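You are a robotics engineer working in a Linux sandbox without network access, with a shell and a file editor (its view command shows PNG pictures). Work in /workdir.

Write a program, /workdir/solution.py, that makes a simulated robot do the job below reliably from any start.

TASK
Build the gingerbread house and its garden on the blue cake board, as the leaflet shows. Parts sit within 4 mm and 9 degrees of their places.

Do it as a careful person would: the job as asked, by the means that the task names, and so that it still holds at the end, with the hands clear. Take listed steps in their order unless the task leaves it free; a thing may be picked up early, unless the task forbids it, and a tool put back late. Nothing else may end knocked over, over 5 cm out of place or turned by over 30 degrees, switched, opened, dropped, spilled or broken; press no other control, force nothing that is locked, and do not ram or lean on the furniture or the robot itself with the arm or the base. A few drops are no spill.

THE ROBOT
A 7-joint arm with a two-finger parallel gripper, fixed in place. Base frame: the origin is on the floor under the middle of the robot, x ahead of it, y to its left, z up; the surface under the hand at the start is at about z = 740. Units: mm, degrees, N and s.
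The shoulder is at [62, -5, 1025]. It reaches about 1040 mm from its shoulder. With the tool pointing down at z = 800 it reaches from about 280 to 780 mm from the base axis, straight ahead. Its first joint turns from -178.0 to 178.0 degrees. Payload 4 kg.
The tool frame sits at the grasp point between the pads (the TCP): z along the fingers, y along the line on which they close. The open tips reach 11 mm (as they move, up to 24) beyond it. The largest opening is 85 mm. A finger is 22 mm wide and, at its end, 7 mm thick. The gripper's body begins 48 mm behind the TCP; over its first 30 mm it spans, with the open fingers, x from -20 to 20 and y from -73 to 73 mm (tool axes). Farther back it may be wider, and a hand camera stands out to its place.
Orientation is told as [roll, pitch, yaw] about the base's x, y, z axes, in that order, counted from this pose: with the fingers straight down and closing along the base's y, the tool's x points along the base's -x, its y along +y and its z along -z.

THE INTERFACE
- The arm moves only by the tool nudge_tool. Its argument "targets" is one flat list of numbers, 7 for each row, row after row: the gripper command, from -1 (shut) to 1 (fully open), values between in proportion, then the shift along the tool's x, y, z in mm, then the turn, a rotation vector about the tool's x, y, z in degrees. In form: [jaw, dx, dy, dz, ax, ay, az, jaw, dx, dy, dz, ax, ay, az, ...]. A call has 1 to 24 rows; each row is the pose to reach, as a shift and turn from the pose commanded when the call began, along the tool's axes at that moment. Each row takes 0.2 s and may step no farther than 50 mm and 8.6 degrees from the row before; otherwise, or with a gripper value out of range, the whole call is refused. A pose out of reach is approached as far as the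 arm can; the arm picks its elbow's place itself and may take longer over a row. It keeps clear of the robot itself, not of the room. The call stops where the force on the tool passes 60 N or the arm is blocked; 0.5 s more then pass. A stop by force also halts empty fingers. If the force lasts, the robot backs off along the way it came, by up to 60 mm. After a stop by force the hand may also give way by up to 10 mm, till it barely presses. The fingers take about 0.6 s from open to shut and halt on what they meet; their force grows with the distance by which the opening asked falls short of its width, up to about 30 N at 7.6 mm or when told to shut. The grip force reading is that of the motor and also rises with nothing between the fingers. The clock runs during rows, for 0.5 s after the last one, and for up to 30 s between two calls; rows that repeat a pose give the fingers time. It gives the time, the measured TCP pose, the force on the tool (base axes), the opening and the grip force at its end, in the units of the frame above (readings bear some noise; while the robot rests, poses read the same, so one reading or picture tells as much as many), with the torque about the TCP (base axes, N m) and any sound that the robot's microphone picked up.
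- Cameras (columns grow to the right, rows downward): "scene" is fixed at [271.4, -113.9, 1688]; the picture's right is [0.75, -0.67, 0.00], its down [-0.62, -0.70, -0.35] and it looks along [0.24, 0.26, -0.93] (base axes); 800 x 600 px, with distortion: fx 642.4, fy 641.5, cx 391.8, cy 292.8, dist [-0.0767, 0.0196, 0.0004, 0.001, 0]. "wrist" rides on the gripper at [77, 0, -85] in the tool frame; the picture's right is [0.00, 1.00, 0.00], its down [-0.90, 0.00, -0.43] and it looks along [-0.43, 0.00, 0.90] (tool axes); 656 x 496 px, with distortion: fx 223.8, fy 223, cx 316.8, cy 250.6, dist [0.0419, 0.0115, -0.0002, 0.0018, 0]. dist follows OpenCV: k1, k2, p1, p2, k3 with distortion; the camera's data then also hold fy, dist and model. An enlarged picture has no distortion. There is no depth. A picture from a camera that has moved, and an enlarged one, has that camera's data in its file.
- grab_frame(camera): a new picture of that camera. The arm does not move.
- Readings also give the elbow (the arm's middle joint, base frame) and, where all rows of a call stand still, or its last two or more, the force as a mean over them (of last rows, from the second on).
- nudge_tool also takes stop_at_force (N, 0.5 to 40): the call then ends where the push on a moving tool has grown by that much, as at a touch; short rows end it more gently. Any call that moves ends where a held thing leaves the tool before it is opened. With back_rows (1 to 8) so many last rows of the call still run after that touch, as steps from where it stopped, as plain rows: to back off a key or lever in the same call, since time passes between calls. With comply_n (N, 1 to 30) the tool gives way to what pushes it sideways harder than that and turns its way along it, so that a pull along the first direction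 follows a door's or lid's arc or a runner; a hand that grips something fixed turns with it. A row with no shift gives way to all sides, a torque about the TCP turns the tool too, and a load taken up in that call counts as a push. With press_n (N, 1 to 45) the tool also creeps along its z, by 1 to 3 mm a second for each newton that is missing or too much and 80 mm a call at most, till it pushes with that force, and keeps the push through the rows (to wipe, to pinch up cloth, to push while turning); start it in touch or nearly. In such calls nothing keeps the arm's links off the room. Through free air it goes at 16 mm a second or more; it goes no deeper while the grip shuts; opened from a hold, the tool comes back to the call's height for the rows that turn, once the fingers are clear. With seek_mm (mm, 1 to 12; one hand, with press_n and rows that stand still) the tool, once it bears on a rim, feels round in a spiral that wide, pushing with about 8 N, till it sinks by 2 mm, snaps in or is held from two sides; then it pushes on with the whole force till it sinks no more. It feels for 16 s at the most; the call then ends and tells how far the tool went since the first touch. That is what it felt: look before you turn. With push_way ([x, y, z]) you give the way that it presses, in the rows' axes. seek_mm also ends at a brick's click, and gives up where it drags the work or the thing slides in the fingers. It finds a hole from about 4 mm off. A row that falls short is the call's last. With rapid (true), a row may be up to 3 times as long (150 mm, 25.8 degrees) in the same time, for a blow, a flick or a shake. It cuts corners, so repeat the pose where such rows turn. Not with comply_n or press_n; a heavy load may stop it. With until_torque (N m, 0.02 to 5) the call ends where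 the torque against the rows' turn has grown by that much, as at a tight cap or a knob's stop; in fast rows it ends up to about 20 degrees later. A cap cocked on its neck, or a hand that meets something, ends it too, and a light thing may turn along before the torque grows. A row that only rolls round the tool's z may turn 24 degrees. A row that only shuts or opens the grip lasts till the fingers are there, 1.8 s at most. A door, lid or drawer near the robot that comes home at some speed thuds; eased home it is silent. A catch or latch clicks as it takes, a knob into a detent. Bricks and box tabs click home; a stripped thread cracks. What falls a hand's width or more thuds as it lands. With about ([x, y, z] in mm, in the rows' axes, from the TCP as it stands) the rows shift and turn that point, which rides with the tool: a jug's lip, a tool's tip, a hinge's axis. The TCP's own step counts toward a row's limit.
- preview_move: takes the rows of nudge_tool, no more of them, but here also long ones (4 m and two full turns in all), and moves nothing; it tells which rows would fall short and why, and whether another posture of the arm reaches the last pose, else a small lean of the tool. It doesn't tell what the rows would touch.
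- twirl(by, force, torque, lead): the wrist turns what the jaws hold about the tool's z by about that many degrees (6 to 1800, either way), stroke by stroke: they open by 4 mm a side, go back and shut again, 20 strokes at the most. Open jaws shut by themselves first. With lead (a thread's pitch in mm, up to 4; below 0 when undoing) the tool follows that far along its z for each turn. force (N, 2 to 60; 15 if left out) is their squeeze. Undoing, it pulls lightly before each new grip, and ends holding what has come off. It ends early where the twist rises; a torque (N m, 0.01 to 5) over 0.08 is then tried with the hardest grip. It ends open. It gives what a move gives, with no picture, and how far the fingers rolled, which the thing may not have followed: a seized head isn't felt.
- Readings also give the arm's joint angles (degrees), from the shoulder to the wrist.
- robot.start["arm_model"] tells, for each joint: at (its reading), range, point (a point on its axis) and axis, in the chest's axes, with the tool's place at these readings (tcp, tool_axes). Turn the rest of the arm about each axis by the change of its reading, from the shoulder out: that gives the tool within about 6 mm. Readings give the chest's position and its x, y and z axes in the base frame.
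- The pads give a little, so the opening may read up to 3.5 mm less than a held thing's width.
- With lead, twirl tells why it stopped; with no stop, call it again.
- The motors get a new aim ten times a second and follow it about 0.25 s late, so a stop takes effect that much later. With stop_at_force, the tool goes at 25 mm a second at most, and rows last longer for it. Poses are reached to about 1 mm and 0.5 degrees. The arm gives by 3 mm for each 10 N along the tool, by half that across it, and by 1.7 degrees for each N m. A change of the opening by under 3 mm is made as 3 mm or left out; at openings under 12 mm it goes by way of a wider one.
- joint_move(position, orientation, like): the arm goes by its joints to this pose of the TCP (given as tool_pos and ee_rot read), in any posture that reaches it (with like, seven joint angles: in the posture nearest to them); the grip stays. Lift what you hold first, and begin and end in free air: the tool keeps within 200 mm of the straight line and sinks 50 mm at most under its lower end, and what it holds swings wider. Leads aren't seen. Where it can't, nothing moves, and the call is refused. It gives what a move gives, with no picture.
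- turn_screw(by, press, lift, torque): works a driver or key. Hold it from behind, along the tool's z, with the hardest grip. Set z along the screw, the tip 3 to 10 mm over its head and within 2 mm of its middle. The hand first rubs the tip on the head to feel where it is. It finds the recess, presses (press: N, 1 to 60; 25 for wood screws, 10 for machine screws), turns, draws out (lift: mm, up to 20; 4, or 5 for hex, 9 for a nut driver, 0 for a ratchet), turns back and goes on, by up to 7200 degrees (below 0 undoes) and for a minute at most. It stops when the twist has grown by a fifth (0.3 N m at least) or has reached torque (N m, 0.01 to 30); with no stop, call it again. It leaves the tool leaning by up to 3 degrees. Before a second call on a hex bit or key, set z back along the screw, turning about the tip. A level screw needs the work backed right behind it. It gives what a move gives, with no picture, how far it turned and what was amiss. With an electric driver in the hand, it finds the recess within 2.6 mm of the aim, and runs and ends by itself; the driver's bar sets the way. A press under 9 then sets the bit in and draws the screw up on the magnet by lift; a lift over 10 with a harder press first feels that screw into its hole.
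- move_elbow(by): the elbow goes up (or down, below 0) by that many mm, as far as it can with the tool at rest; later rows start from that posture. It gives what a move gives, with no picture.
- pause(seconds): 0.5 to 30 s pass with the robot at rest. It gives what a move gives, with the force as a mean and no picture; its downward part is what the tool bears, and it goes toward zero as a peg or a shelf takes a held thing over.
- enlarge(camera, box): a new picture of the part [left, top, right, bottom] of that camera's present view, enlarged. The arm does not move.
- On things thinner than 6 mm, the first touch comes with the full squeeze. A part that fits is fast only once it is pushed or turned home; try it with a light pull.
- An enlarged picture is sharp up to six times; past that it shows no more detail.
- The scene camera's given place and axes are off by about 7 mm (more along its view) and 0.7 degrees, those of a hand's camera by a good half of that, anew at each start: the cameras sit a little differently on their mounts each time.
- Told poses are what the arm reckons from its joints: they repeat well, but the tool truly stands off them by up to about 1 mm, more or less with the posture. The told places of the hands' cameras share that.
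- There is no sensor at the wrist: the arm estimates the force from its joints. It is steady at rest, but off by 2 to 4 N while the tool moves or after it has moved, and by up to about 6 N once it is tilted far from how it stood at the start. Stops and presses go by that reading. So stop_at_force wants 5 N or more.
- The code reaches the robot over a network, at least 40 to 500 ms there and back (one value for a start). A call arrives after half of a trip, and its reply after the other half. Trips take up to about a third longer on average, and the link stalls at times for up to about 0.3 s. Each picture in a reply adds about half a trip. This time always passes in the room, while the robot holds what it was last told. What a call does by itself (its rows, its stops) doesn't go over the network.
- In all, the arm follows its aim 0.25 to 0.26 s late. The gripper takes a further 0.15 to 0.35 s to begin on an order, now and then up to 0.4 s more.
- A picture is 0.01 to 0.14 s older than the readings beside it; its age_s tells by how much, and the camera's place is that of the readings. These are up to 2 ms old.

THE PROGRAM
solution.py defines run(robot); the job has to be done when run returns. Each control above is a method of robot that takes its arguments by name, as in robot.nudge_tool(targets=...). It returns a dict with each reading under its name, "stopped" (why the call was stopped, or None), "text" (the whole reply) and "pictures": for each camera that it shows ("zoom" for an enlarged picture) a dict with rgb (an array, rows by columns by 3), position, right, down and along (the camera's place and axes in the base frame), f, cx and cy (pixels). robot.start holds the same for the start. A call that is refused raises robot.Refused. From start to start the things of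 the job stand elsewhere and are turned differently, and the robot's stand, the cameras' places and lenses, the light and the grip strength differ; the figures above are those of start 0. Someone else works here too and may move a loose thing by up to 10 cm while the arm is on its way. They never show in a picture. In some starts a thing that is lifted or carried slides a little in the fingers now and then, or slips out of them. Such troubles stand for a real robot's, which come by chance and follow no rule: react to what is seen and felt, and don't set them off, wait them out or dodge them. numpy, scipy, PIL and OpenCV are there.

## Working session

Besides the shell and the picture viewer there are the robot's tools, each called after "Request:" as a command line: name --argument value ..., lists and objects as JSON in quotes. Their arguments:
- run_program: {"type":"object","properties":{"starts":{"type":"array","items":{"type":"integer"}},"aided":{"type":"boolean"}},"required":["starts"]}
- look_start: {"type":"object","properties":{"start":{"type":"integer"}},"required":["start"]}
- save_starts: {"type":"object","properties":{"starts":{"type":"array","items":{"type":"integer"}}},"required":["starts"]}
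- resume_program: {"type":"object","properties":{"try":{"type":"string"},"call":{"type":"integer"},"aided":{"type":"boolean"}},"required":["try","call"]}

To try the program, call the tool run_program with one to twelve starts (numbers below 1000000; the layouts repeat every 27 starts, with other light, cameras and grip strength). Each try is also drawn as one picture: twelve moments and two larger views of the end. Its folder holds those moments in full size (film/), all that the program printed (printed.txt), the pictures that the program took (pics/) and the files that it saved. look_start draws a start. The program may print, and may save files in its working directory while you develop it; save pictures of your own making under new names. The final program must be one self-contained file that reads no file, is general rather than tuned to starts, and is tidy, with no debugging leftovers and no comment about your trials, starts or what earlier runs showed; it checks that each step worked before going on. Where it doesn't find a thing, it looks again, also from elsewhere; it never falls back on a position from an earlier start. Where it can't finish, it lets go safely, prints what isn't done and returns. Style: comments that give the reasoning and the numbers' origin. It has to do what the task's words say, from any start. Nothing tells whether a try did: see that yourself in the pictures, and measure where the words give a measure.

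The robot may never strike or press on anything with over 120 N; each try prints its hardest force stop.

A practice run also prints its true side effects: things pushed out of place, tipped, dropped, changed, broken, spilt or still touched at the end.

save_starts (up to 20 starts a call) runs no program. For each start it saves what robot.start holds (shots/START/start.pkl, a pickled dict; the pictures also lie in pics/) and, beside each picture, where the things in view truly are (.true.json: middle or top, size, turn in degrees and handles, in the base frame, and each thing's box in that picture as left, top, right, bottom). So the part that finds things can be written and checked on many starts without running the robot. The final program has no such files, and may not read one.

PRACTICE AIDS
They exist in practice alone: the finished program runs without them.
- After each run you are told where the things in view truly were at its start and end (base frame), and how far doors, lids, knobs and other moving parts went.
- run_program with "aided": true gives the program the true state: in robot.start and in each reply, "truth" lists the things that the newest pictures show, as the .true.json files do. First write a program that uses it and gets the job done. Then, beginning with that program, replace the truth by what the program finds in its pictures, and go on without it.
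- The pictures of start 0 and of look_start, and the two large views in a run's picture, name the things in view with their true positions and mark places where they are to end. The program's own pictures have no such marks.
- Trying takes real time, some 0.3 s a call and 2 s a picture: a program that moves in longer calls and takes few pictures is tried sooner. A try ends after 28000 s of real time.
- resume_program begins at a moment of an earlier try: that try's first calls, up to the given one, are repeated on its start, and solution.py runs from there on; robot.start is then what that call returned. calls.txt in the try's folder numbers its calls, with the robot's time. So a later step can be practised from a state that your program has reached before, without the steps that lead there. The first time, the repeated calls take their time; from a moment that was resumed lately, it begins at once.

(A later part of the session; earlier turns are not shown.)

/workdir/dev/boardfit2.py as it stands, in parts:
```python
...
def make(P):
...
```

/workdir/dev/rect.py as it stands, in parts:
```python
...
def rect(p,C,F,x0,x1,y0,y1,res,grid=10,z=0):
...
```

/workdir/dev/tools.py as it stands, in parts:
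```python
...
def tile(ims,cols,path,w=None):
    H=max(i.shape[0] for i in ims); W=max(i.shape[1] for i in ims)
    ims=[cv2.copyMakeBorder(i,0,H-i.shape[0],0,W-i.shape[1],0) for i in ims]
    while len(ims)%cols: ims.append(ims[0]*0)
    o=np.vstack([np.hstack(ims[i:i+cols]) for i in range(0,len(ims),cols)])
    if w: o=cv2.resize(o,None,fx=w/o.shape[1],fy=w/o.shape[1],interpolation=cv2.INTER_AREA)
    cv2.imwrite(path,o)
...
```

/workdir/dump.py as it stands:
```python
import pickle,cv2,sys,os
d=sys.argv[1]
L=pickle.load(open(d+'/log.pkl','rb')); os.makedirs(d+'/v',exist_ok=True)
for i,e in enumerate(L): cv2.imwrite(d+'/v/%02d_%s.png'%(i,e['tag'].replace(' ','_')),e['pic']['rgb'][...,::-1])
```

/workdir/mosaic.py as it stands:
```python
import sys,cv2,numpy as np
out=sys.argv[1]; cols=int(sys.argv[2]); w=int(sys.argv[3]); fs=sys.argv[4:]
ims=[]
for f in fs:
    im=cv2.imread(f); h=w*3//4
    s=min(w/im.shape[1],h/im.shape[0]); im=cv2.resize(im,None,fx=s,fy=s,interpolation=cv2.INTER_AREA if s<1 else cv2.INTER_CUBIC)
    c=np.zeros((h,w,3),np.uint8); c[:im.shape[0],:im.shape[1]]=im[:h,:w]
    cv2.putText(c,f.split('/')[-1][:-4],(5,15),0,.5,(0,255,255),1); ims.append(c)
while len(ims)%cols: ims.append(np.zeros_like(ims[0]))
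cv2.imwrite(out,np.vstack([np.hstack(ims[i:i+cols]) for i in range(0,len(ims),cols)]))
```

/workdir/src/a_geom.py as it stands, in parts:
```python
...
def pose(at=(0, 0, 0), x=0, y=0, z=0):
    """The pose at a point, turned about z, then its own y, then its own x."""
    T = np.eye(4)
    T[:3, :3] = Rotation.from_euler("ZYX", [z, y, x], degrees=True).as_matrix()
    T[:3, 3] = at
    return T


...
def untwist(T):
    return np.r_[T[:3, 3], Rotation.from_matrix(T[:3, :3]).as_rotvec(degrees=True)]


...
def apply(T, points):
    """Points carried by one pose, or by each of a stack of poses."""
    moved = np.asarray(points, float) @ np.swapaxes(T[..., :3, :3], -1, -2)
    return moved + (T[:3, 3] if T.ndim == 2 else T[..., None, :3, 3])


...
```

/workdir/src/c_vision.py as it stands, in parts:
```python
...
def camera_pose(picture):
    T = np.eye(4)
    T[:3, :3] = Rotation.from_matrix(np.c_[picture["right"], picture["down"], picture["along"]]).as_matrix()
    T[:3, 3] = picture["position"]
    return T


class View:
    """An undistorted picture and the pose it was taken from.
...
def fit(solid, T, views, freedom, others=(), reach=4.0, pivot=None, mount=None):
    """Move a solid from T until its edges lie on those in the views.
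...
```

View /workdir/pics/a.png

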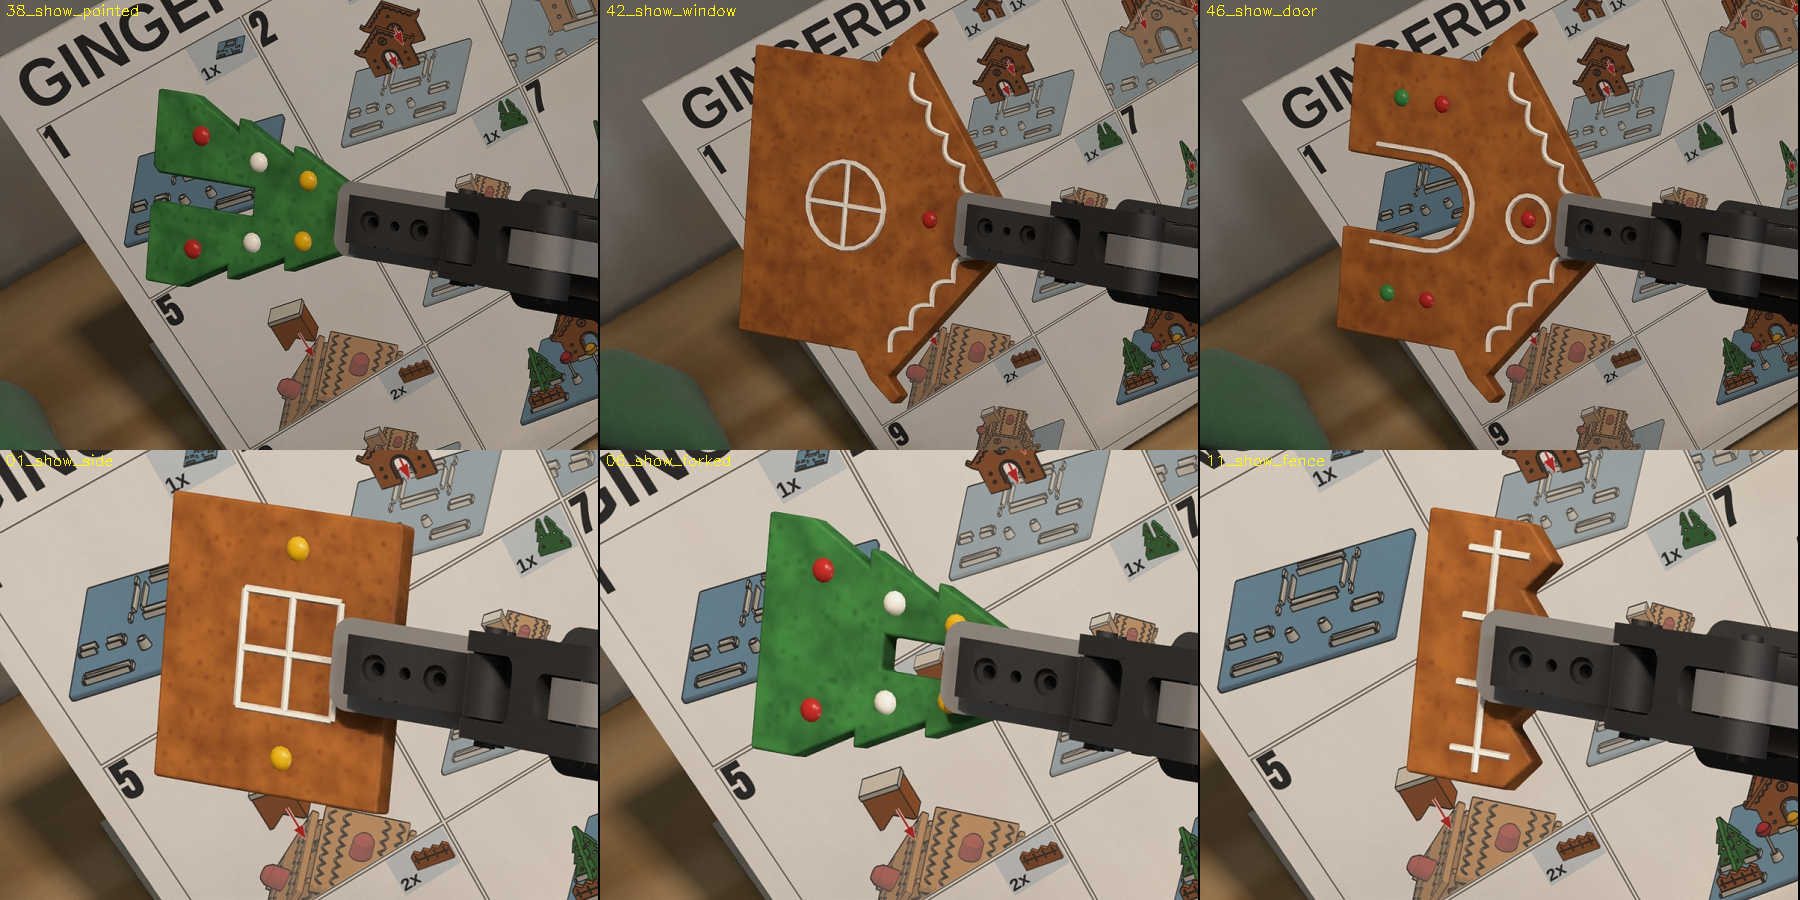

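View /workdir/pics/b.png

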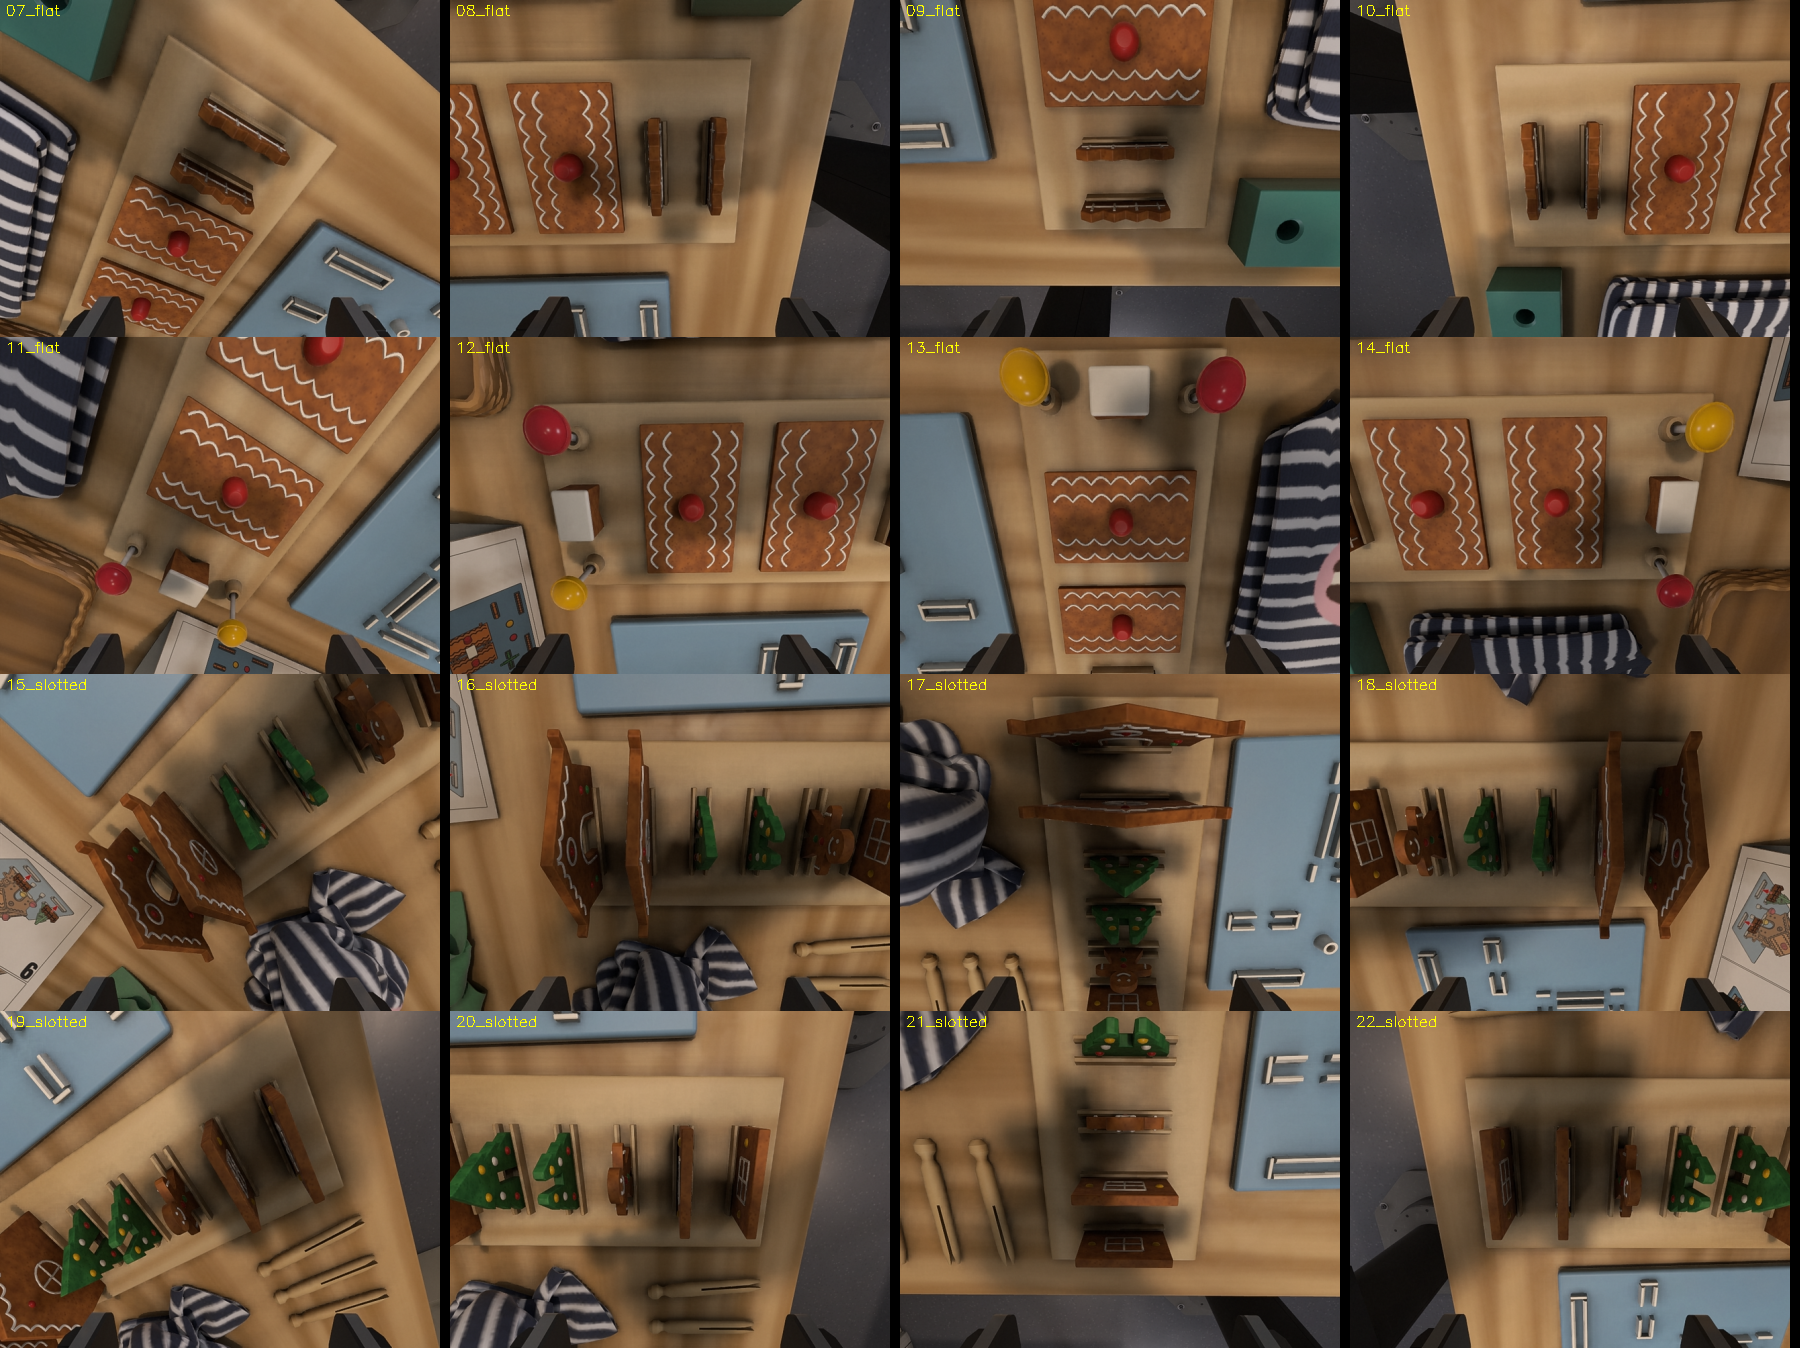

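```bash
cd /workdir && cat > dev/data.py <<'EOF'
from tools import *
import boardfit2
BP={'W': 130.0, 'D': 117.5, 't': 13, 'gi': 4.1, 'go': 7.65, 'h': 9.5, 'cw': 1.45, 'ch': 1.8, 'hy': 52.6, 'gy': 39.4, 'gl': 33.3, 'gs': 53.1, 'sw': 2.4, 'sl': 7.6, 'sh': 7.7, 'sx': 44.5, 'slen': 25.0, 'tx': -89.1, 'ty': -32.4, 'tl': 29.3, 'tg': 8.3, 'ts': 30.6, 'fx': 83.0, 'fy': -30.4, 'fl': 19, 'fs': 20.5, 'nx': 72.9, 'ny': -99.1, 'nl': 32.3, 'ns': 33.6, 'kx': 24.3, 'ky': -58.7, 'kh': 14.8, 'kr0': 7.9, 'kr1': 6.55, 'kr2': 4.0}
BOARD=boardfit2.make(BP)
(T6,M6),(T16,M16)=pickle.load(open('/workdir/dev/cal2.pkl','rb'))
L7=pickle.load(open('/workdir/runs/007_start16/log.pkl','rb')); L8=pickle.load(open('/workdir/runs/008_start16/log.pkl','rb'))
def wv(e,M=M16): return View(e['pic'],camera_pose(e['pic'])@M)
EOF
cat > /tmp/t.py <<'EOF'
import sys; sys.path.insert(0,'/workdir/dev')
from data import *
e=L7[0]; C=camera_pose(e['pic']); v=View(e['pic'],C)
f=fit(BOARD,T16,[v],[.01]*6,reach=20,mount=[7,7,10,.7,.7,.7]); print(np.round(untwist(f.mount),2),f.quality,f.count)
W=C@f.mount@inv(C)   # world correction
pickle.dump(W,open('dev/scenecal16.pkl','wb'))
ims=[]
for e,n in ((L7[42],'window'),(L7[46],'door'),(L7[38],'pointed'),(L8[6],'forked'),(L8[1],'side'),(L8[11],'fence')):
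    C=W@camera_pose(e['pic']); T=e['T']; s=np.sign(apply(inv(T),C[:3,3])[1])
    F=T@np.array([[1,0,0,0],[0,0,1,0],[0,-1,0,0],[0,0,0,1.]])
    h=72 if n in('window','door') else 40
    ims.append(rect(e['pic'],C,F,-h,h,-100 if h>50 else -85,20 if h>50 else 10,.16 if h>50 else .16,z=3.5*s))
tile(ims[:2],2,'pics/a.png'); tile(ims[2:],4,'pics/b.png')
EOF
python /tmp/t.py
```

```text
[ 0.84 -5.09  1.36 -0.72  0.16 -0.39] 0.8759964570416298 2258
```

View /workdir/pics/a.png

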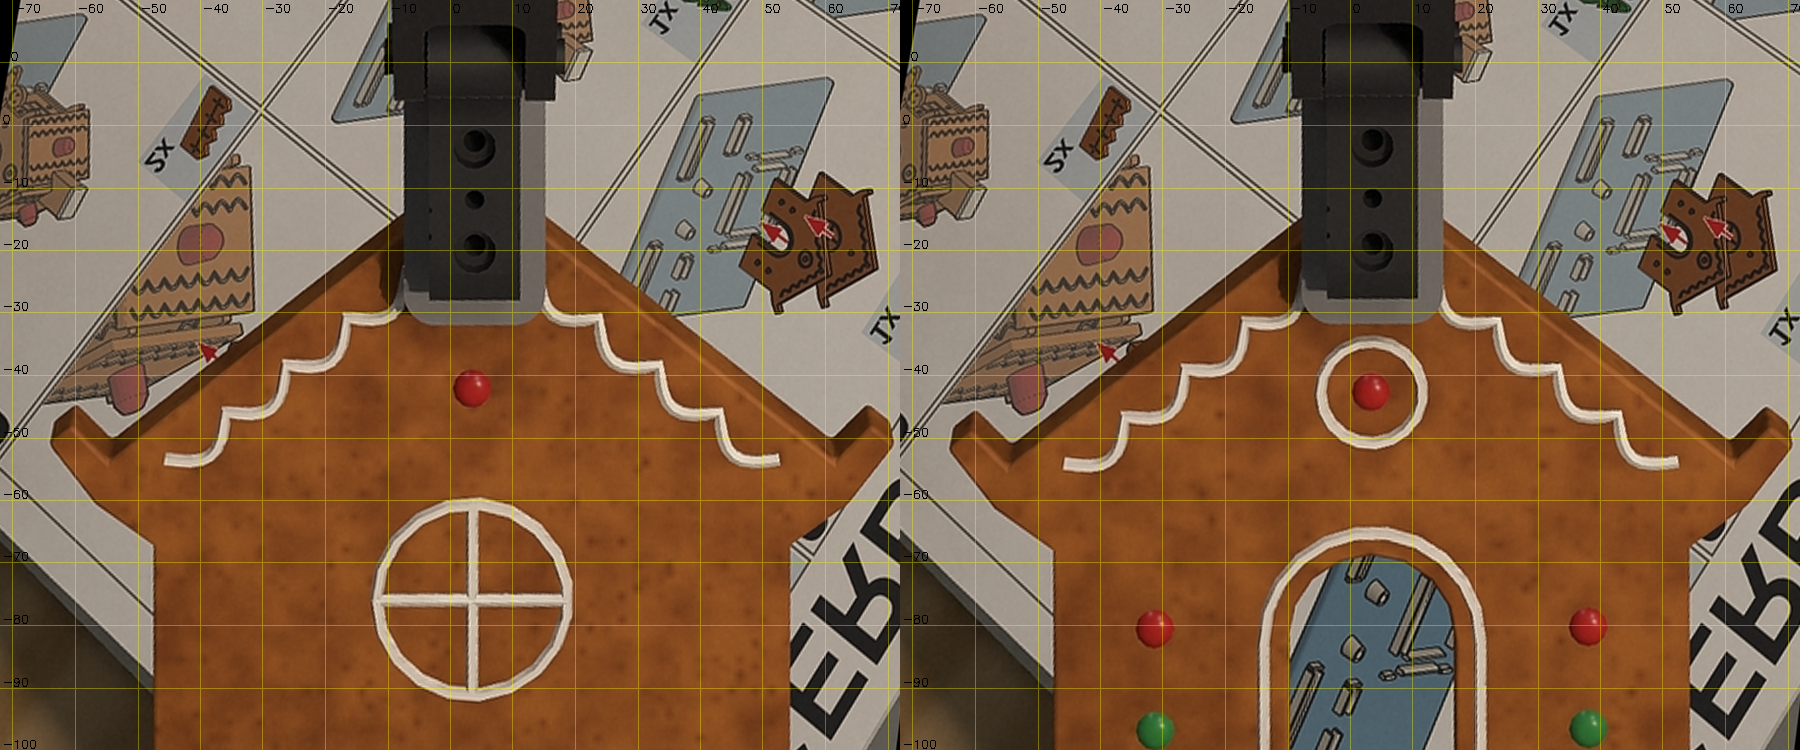

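View /workdir/pics/b.png

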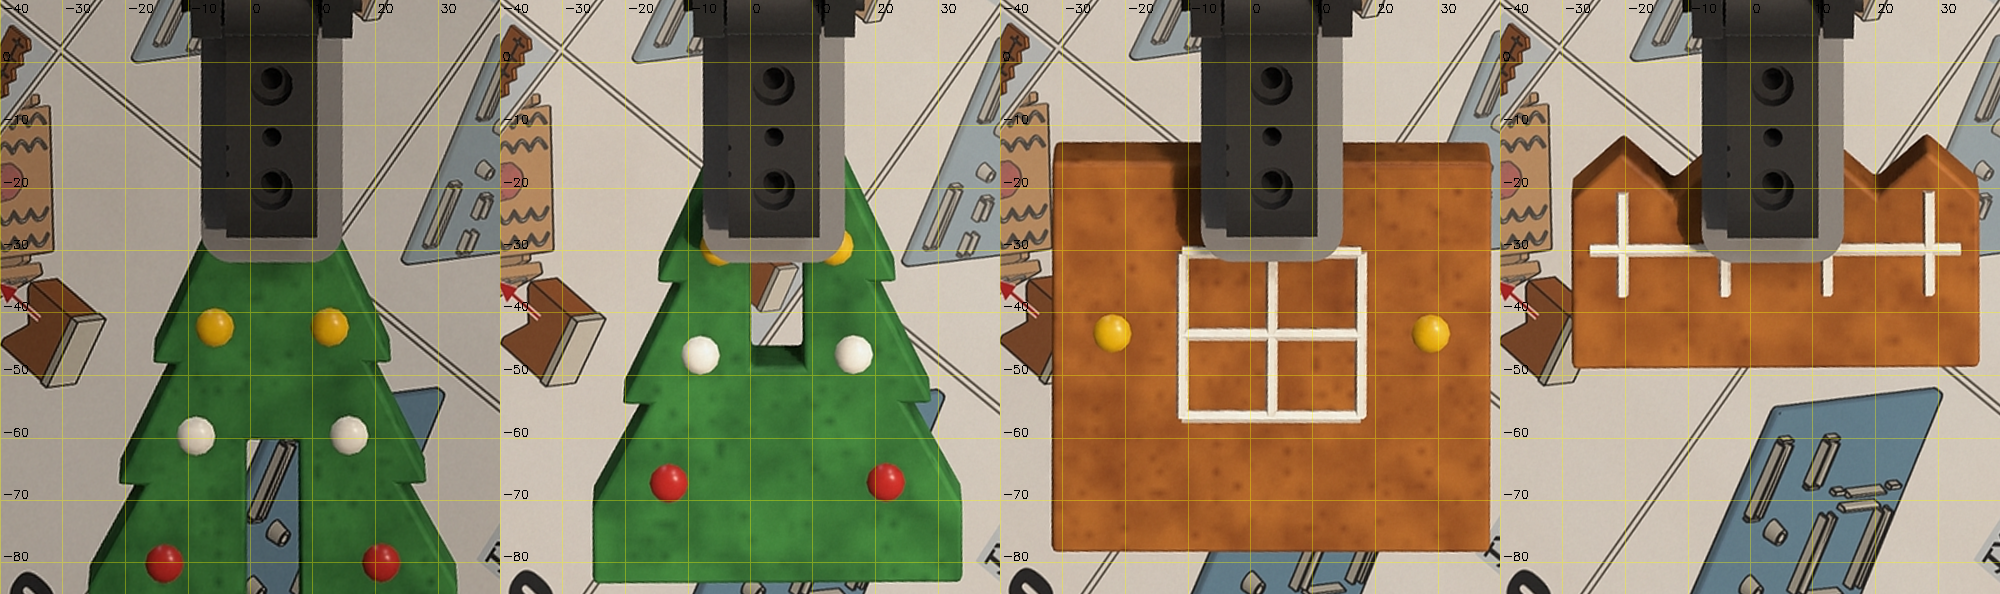

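```bash
cd /workdir && cat > /tmp/t.py <<'EOF'
import sys; sys.path.insert(0,'/workdir/dev')
from data import *
XZ=np.array([[1,0,0,0],[0,0,-1,0],[0,1,0,0],[0,0,0,1.]])
def face(e,T,half,box,res):
    v=wv(e); s=np.sign(apply(inv(T),v.eye)[1]); return rect(e['pic'],v.T,T@XZ,*box,res,z=-half*s)
ims=[]
for T,ids in ((pose((468,338,750),z=-90),(15,16,17,23,24,25)),(pose((513,338,750),z=-90),(17,19,21,22,27,29))):
    for i in ids: ims.append(face(L7[i],T,3.5,(-32,32,-2,72),.2))
tile(ims,6,'pics/a.png')
ims=[]
for i in (11,12,13,14): ims.append(face(L7[i],pose((666,-109,750),z=-89),11,(-25,25,-2,45),.12))
for i in (7,9,11,14): ims.append(face(L7[i],pose((588,-111,750),z=-89) if i>10 else pose((496,-112,750),z=-89),0,(-25,25,-2,45),.12))
tile(ims,4,'pics/b.png')
EOF
python /tmp/t.py
```

```text
(no output)
```

View /workdir/pics/a.png

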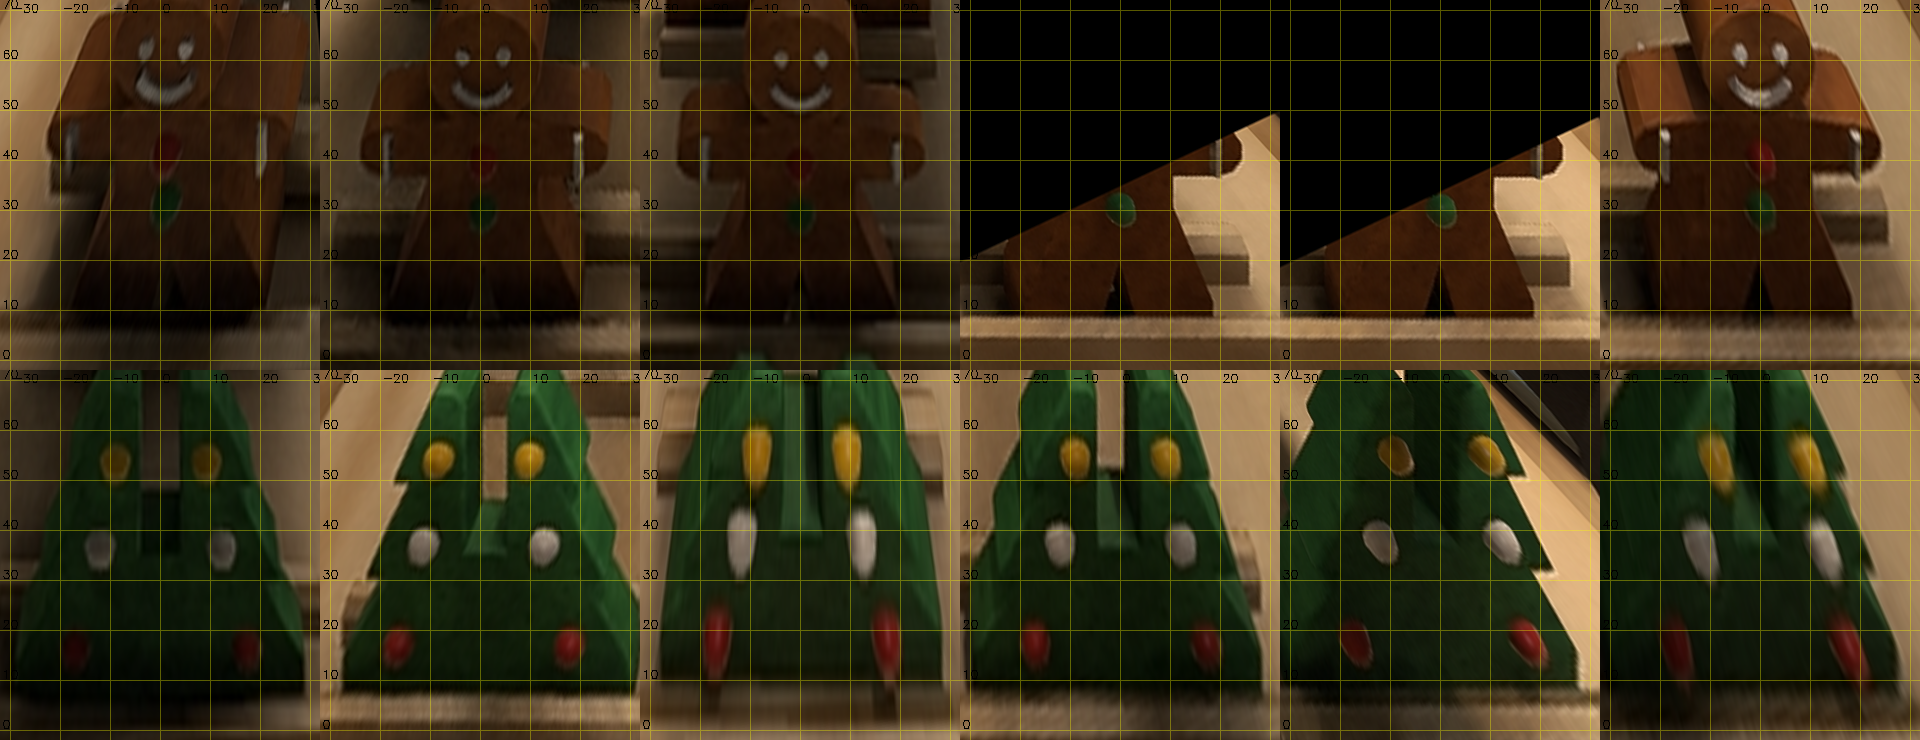

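View /workdir/pics/b.png

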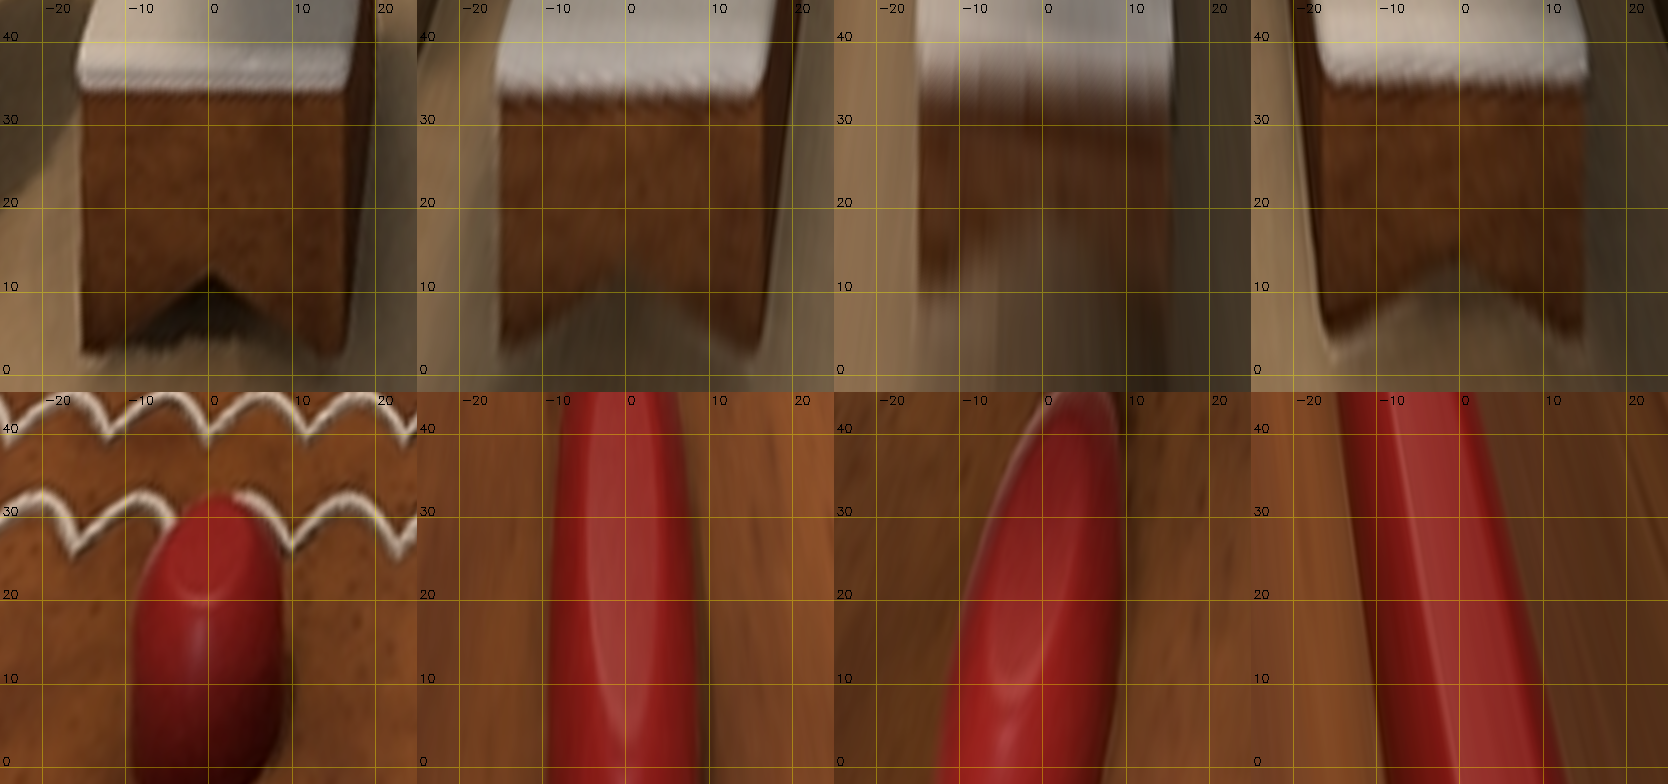

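```bash
cd /workdir && cat solution.py | sed -n '/^def run/,$p'; python - <<'EOF'
import json,glob
for s in range(27):
    th={}
    for c in ('scene','wrist'):
        for t in json.load(open(f'shots/{s}/pics/000_{c}.true.json'))['things']: th.setdefault(t['name'],t)
    b=th.get('blue cake board')
    def f(n):
        t=th.get(n)
        return '%s %s y%d t%d'%(n[:3] if 'ginger' not in n else 'chim',[int(x) for x in t['centre']],t['yaw'],t['tilt']) if t else '-'
    print(s,f('blue cake board'),'|',f('gingerbread door gable')[4:],'|',f('gingerbread chimney'),'|',f('red lollipop'),'|',f('yellow lollipop'))
EOF
```

```text
def run(robot):
    x=Y(robot); tr=robot.start['truth']
    g=lambda n:[t for t in tr if n in t['name']]
    J=lambda w:2*w/85-1
    x.go(x.cmd,jaw=J(16))
    x.jm(mk([400,300,1000],270))
    def cyc(w0,w,k=1):
        robot.nudge_tool(targets=[J(w0),0,0,0,0,0,0]); t=robot.pause(seconds=.5)['t']
        r=robot.nudge_tool(targets=[J(w),0,0,0,0,0,0]*k); h=r.get('heard')
        return f"{r['opening']}/{r['grasp_force']}/{r['t']-t:.1f}"+(' '+str(h) if h else '')
    print('free',[ (w,[cyc(14,w) for i in range(3)]) for w in (10,8,7,6.2)])
    for n,i,dz,off,dyaw in (('side',0,8,0,0),('side',1,8,1.5,0),('figure',0,8,0,0),('forked',0,8,0,3)):
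        t=g(n)[i]; c=np.array(t['centre']); top=t['foot_top_z'][1]
        yaw=270+(t['yaw']-g('fence')[0]['yaw']+45)%90-45+g('fence')[0]['yaw']+90
        p=np.array([c[0],c[1],top+dz]); p+=off*mk(p,yaw)[:3,1]; yaw+=dyaw
        x.go(mk([*x.cmd[:2,3],930],yaw),mk([*p[:2],930],yaw),mk(p+[0,0,40],yaw),jaw=J(16)); r=x.go(mk(p,yaw),step=10)
        print(n,off,dyaw)
        for w0,w in ((14,6.4),(14,6.1),(20,6.1),(11,6.1)):
            print('  ',w0,w,' '.join(cyc(w0,w) for i in range(4)))
        x.go(x.cmd,jaw=J(16))
0 blu [528, 159, 754] y-86 t0 |  [617, 387, 803] y-90 t0 | chim [655, -58, 751] y106 t90 | red [582, -94, 758] y-14 t80 | yel [599, -23, 784] y-90 t3
1 blu [206, 498, 754] y50 t0 |  [182, 777, 803] y-46 t0 | chim [471, 446, 768] y-45 t0 | red [504, 411, 784] y-45 t3 | yel [443, 514, 753] y25 t70
2 blu [508, 214, 754] y10 t0 |  [648, 438, 803] y-90 t0 | chim [648, -18, 768] y-90 t0 | red [647, -66, 784] y-90 t3 | yel [650, 27, 784] y-90 t3
3 blu [293, 503, 754] y-46 t0 |  [192, 755, 803] y-44 t0 | chim [542, 446, 768] y-45 t0 | red [574, 411, 784] y-45 t3 | yel [511, 479, 784] y-45 t3
4 blu [587, 319, 754] y-90 t0 |  [656, 550, 803] y-87 t0 | chim [647, 89, 768] y-92 t0 | red [627, 49, 757] y9 t80 | yel [665, 153, 753] y72 t96
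5 blu [399, 557, 754] y129 t0 |  [284, 768, 803] y-46 t0 | chim [628, 489, 758] y-51 t0 | red [645, 411, 784] y-45 t3 | yel [599, 452, 757] y-53 t80
6 blu [578, 207, 754] y-88 t0 |  [623, 427, 803] y-92 t0 | chim [648, -18, 768] y-90 t0 | red [647, -66, 784] y-90 t3 | yel [650, 27, 784] y-90 t3
7 blu [263, 485, 754] y-143 t0 |  [219, 768, 803] y-45 t0 | chim [542, 446, 768] y-45 t0 | red [574, 411, 784] y-45 t3 | yel [511, 479, 784] y-45 t3
8 blu [532, 266, 754] y-92 t0 |  [648, 488, 803] y-90 t0 | chim [648, 32, 768] y-90 t0 | red [647, -16, 784] y-90 t3 | yel [640, 128, 747] y-80 t80
9 blu [319, 552, 754] y-43 t0 |  [205, 748, 803] y-49 t0 | chim [542, 445, 768] y-45 t0 | red [575, 411, 784] y-45 t3 | yel [486, 483, 753] y5 t70
10 blu [334, 502, 754] y-44 t0 |  [254, 733, 803] y-45 t0 | chim [595, 472, 751] y118 t90 | red [610, 376, 784] y-45 t3 | yel [521, 439, 755] y42 t73
11 blu [529, 258, 754] y-86 t0 |  [576, 481, 803] y-93 t0 | chim [586, 37, 768] y-90 t0 | red [585, -11, 784] y-90 t3 | yel [587, 82, 784] y-90 t3
12 blu [421, 309, 754] y179 t0 |  [627, 545, 803] y-84 t0 | chim [644, 89, 763] y-55 t17 | red [597, 34, 784] y-90 t3 | yel [599, 127, 784] y-90 t3
13 blu [475, 269, 754] y7 t0 |  [628, 501, 803] y-89 t0 | chim [648, 32, 768] y-90 t0 | red [687, 106, 748] y37 t80 | yel [650, 77, 784] y-90 t3
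14 blu [583, 222, 754] y-91 t0 |  [686, 444, 803] y-91 t0 | chim [666, -12, 768] y5 t0 | red [676, -63, 784] y-93 t3 | yel [706, 39, 753] y152 t95
15 blu [293, 524, 754] y-43 t0 |  [200, 760, 803] y-46 t0 | chim [506, 410, 768] y-45 t0 | red [539, 376, 784] y-45 t3 | yel [498, 476, 752] y116 t91
16 blu [537, 121, 754] y-88 t0 |  [648, 338, 803] y-90 t0 | chim [666, -109, 768] y-89 t0 | red [666, -157, 784] y-89 t3 | yel [667, -64, 784] y-89 t3
17 blu [238, 464, 754] y38 t0 |  [193, 731, 803] y-47 t0 | chim [551, 424, 758] y-45 t0 | red [508, 463, 752] y143 t94 | yel [486, 411, 760] y119 t87
18 blu [460, 249, 754] y-91 t0 |  [623, 486, 803] y-91 t0 | chim [598, 32, 768] y-90 t0 | red [597, -16, 784] y-90 t3 | yel [664, 111, 748] y60 t80
19 blu [461, 259, 754] y97 t0 |  [664, 498, 803] y-90 t0 | chim [648, 32, 768] y-90 t0 | red [647, -16, 784] y-90 t3 | yel [650, 77, 784] y-90 t3
20 blu [588, 310, 754] y-93 t0 |  [624, 551, 803] y-87 t0 | chim [705, 79, 756] y-11 t90 | red [376, 143, 757] y-68 t78 | yel [649, 127, 784] y-90 t3
21 blu [317, 463, 754] y-49 t0 |  [273, 753, 803] y-44 t0 | chim [612, 446, 768] y-45 t0 | red [645, 411, 784] y-45 t3 | yel [581, 479, 784] y-45 t3
22 blu [528, 169, 754] y5 t0 |  [640, 399, 803] y-90 t0 | chim [642, -67, 768] y-93 t0 | red [639, -114, 784] y-93 t3 | yel [613, 65, 765] y6 t129
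23 blu [489, 215, 754] y-92 t0 |  [601, 440, 803] y-90 t0 | chim [578, -8, 768] y-91 t0 | red [577, -56, 784] y-91 t3 | yel [580, 37, 784] y-91 t3
24 blu [253, 566, 754] y-128 t0 |  [168, 807, 803] y-43 t0 | chim [506, 481, 768] y-45 t0 | red [465, 555, 748] y-58 t80 | yel [436, 524, 752] y-147 t92
25 blu [461, 269, 754] y173 t0 |  [598, 492, 803] y-89 t0 | chim [591, 44, 768] y-91 t0 | red [589, -4, 784] y-91 t3 | yel [593, 89, 784] y-91 t3
26 blu [541, 258, 754] y-84 t0 |  [648, 488, 803] y-90 t0 | chim [648, 32, 768] y-90 t0 | red [647, -16, 784] y-90 t3 | yel [650, 77, 784] y-90 t3
```

```bash
cd /workdir && python dump.py runs/010_start23 && ls runs/010_start23/v && python mosaic.py pics/a.png 4 450 runs/007_start16/v/{23,25,37,41,45}_*.png runs/008_start16/v/{00,03,05,10}_*.png $(ls runs/010_start23/v/*.png | head -3) && python mosaic.py pics/b.png 3 600 runs/006_start6/v/0[012]_*.png
```

```text
00_grip_side.png
01_grip_fence.png
02_grip_roof.png
03_grip_chimney.png
04_grip_red.png
```

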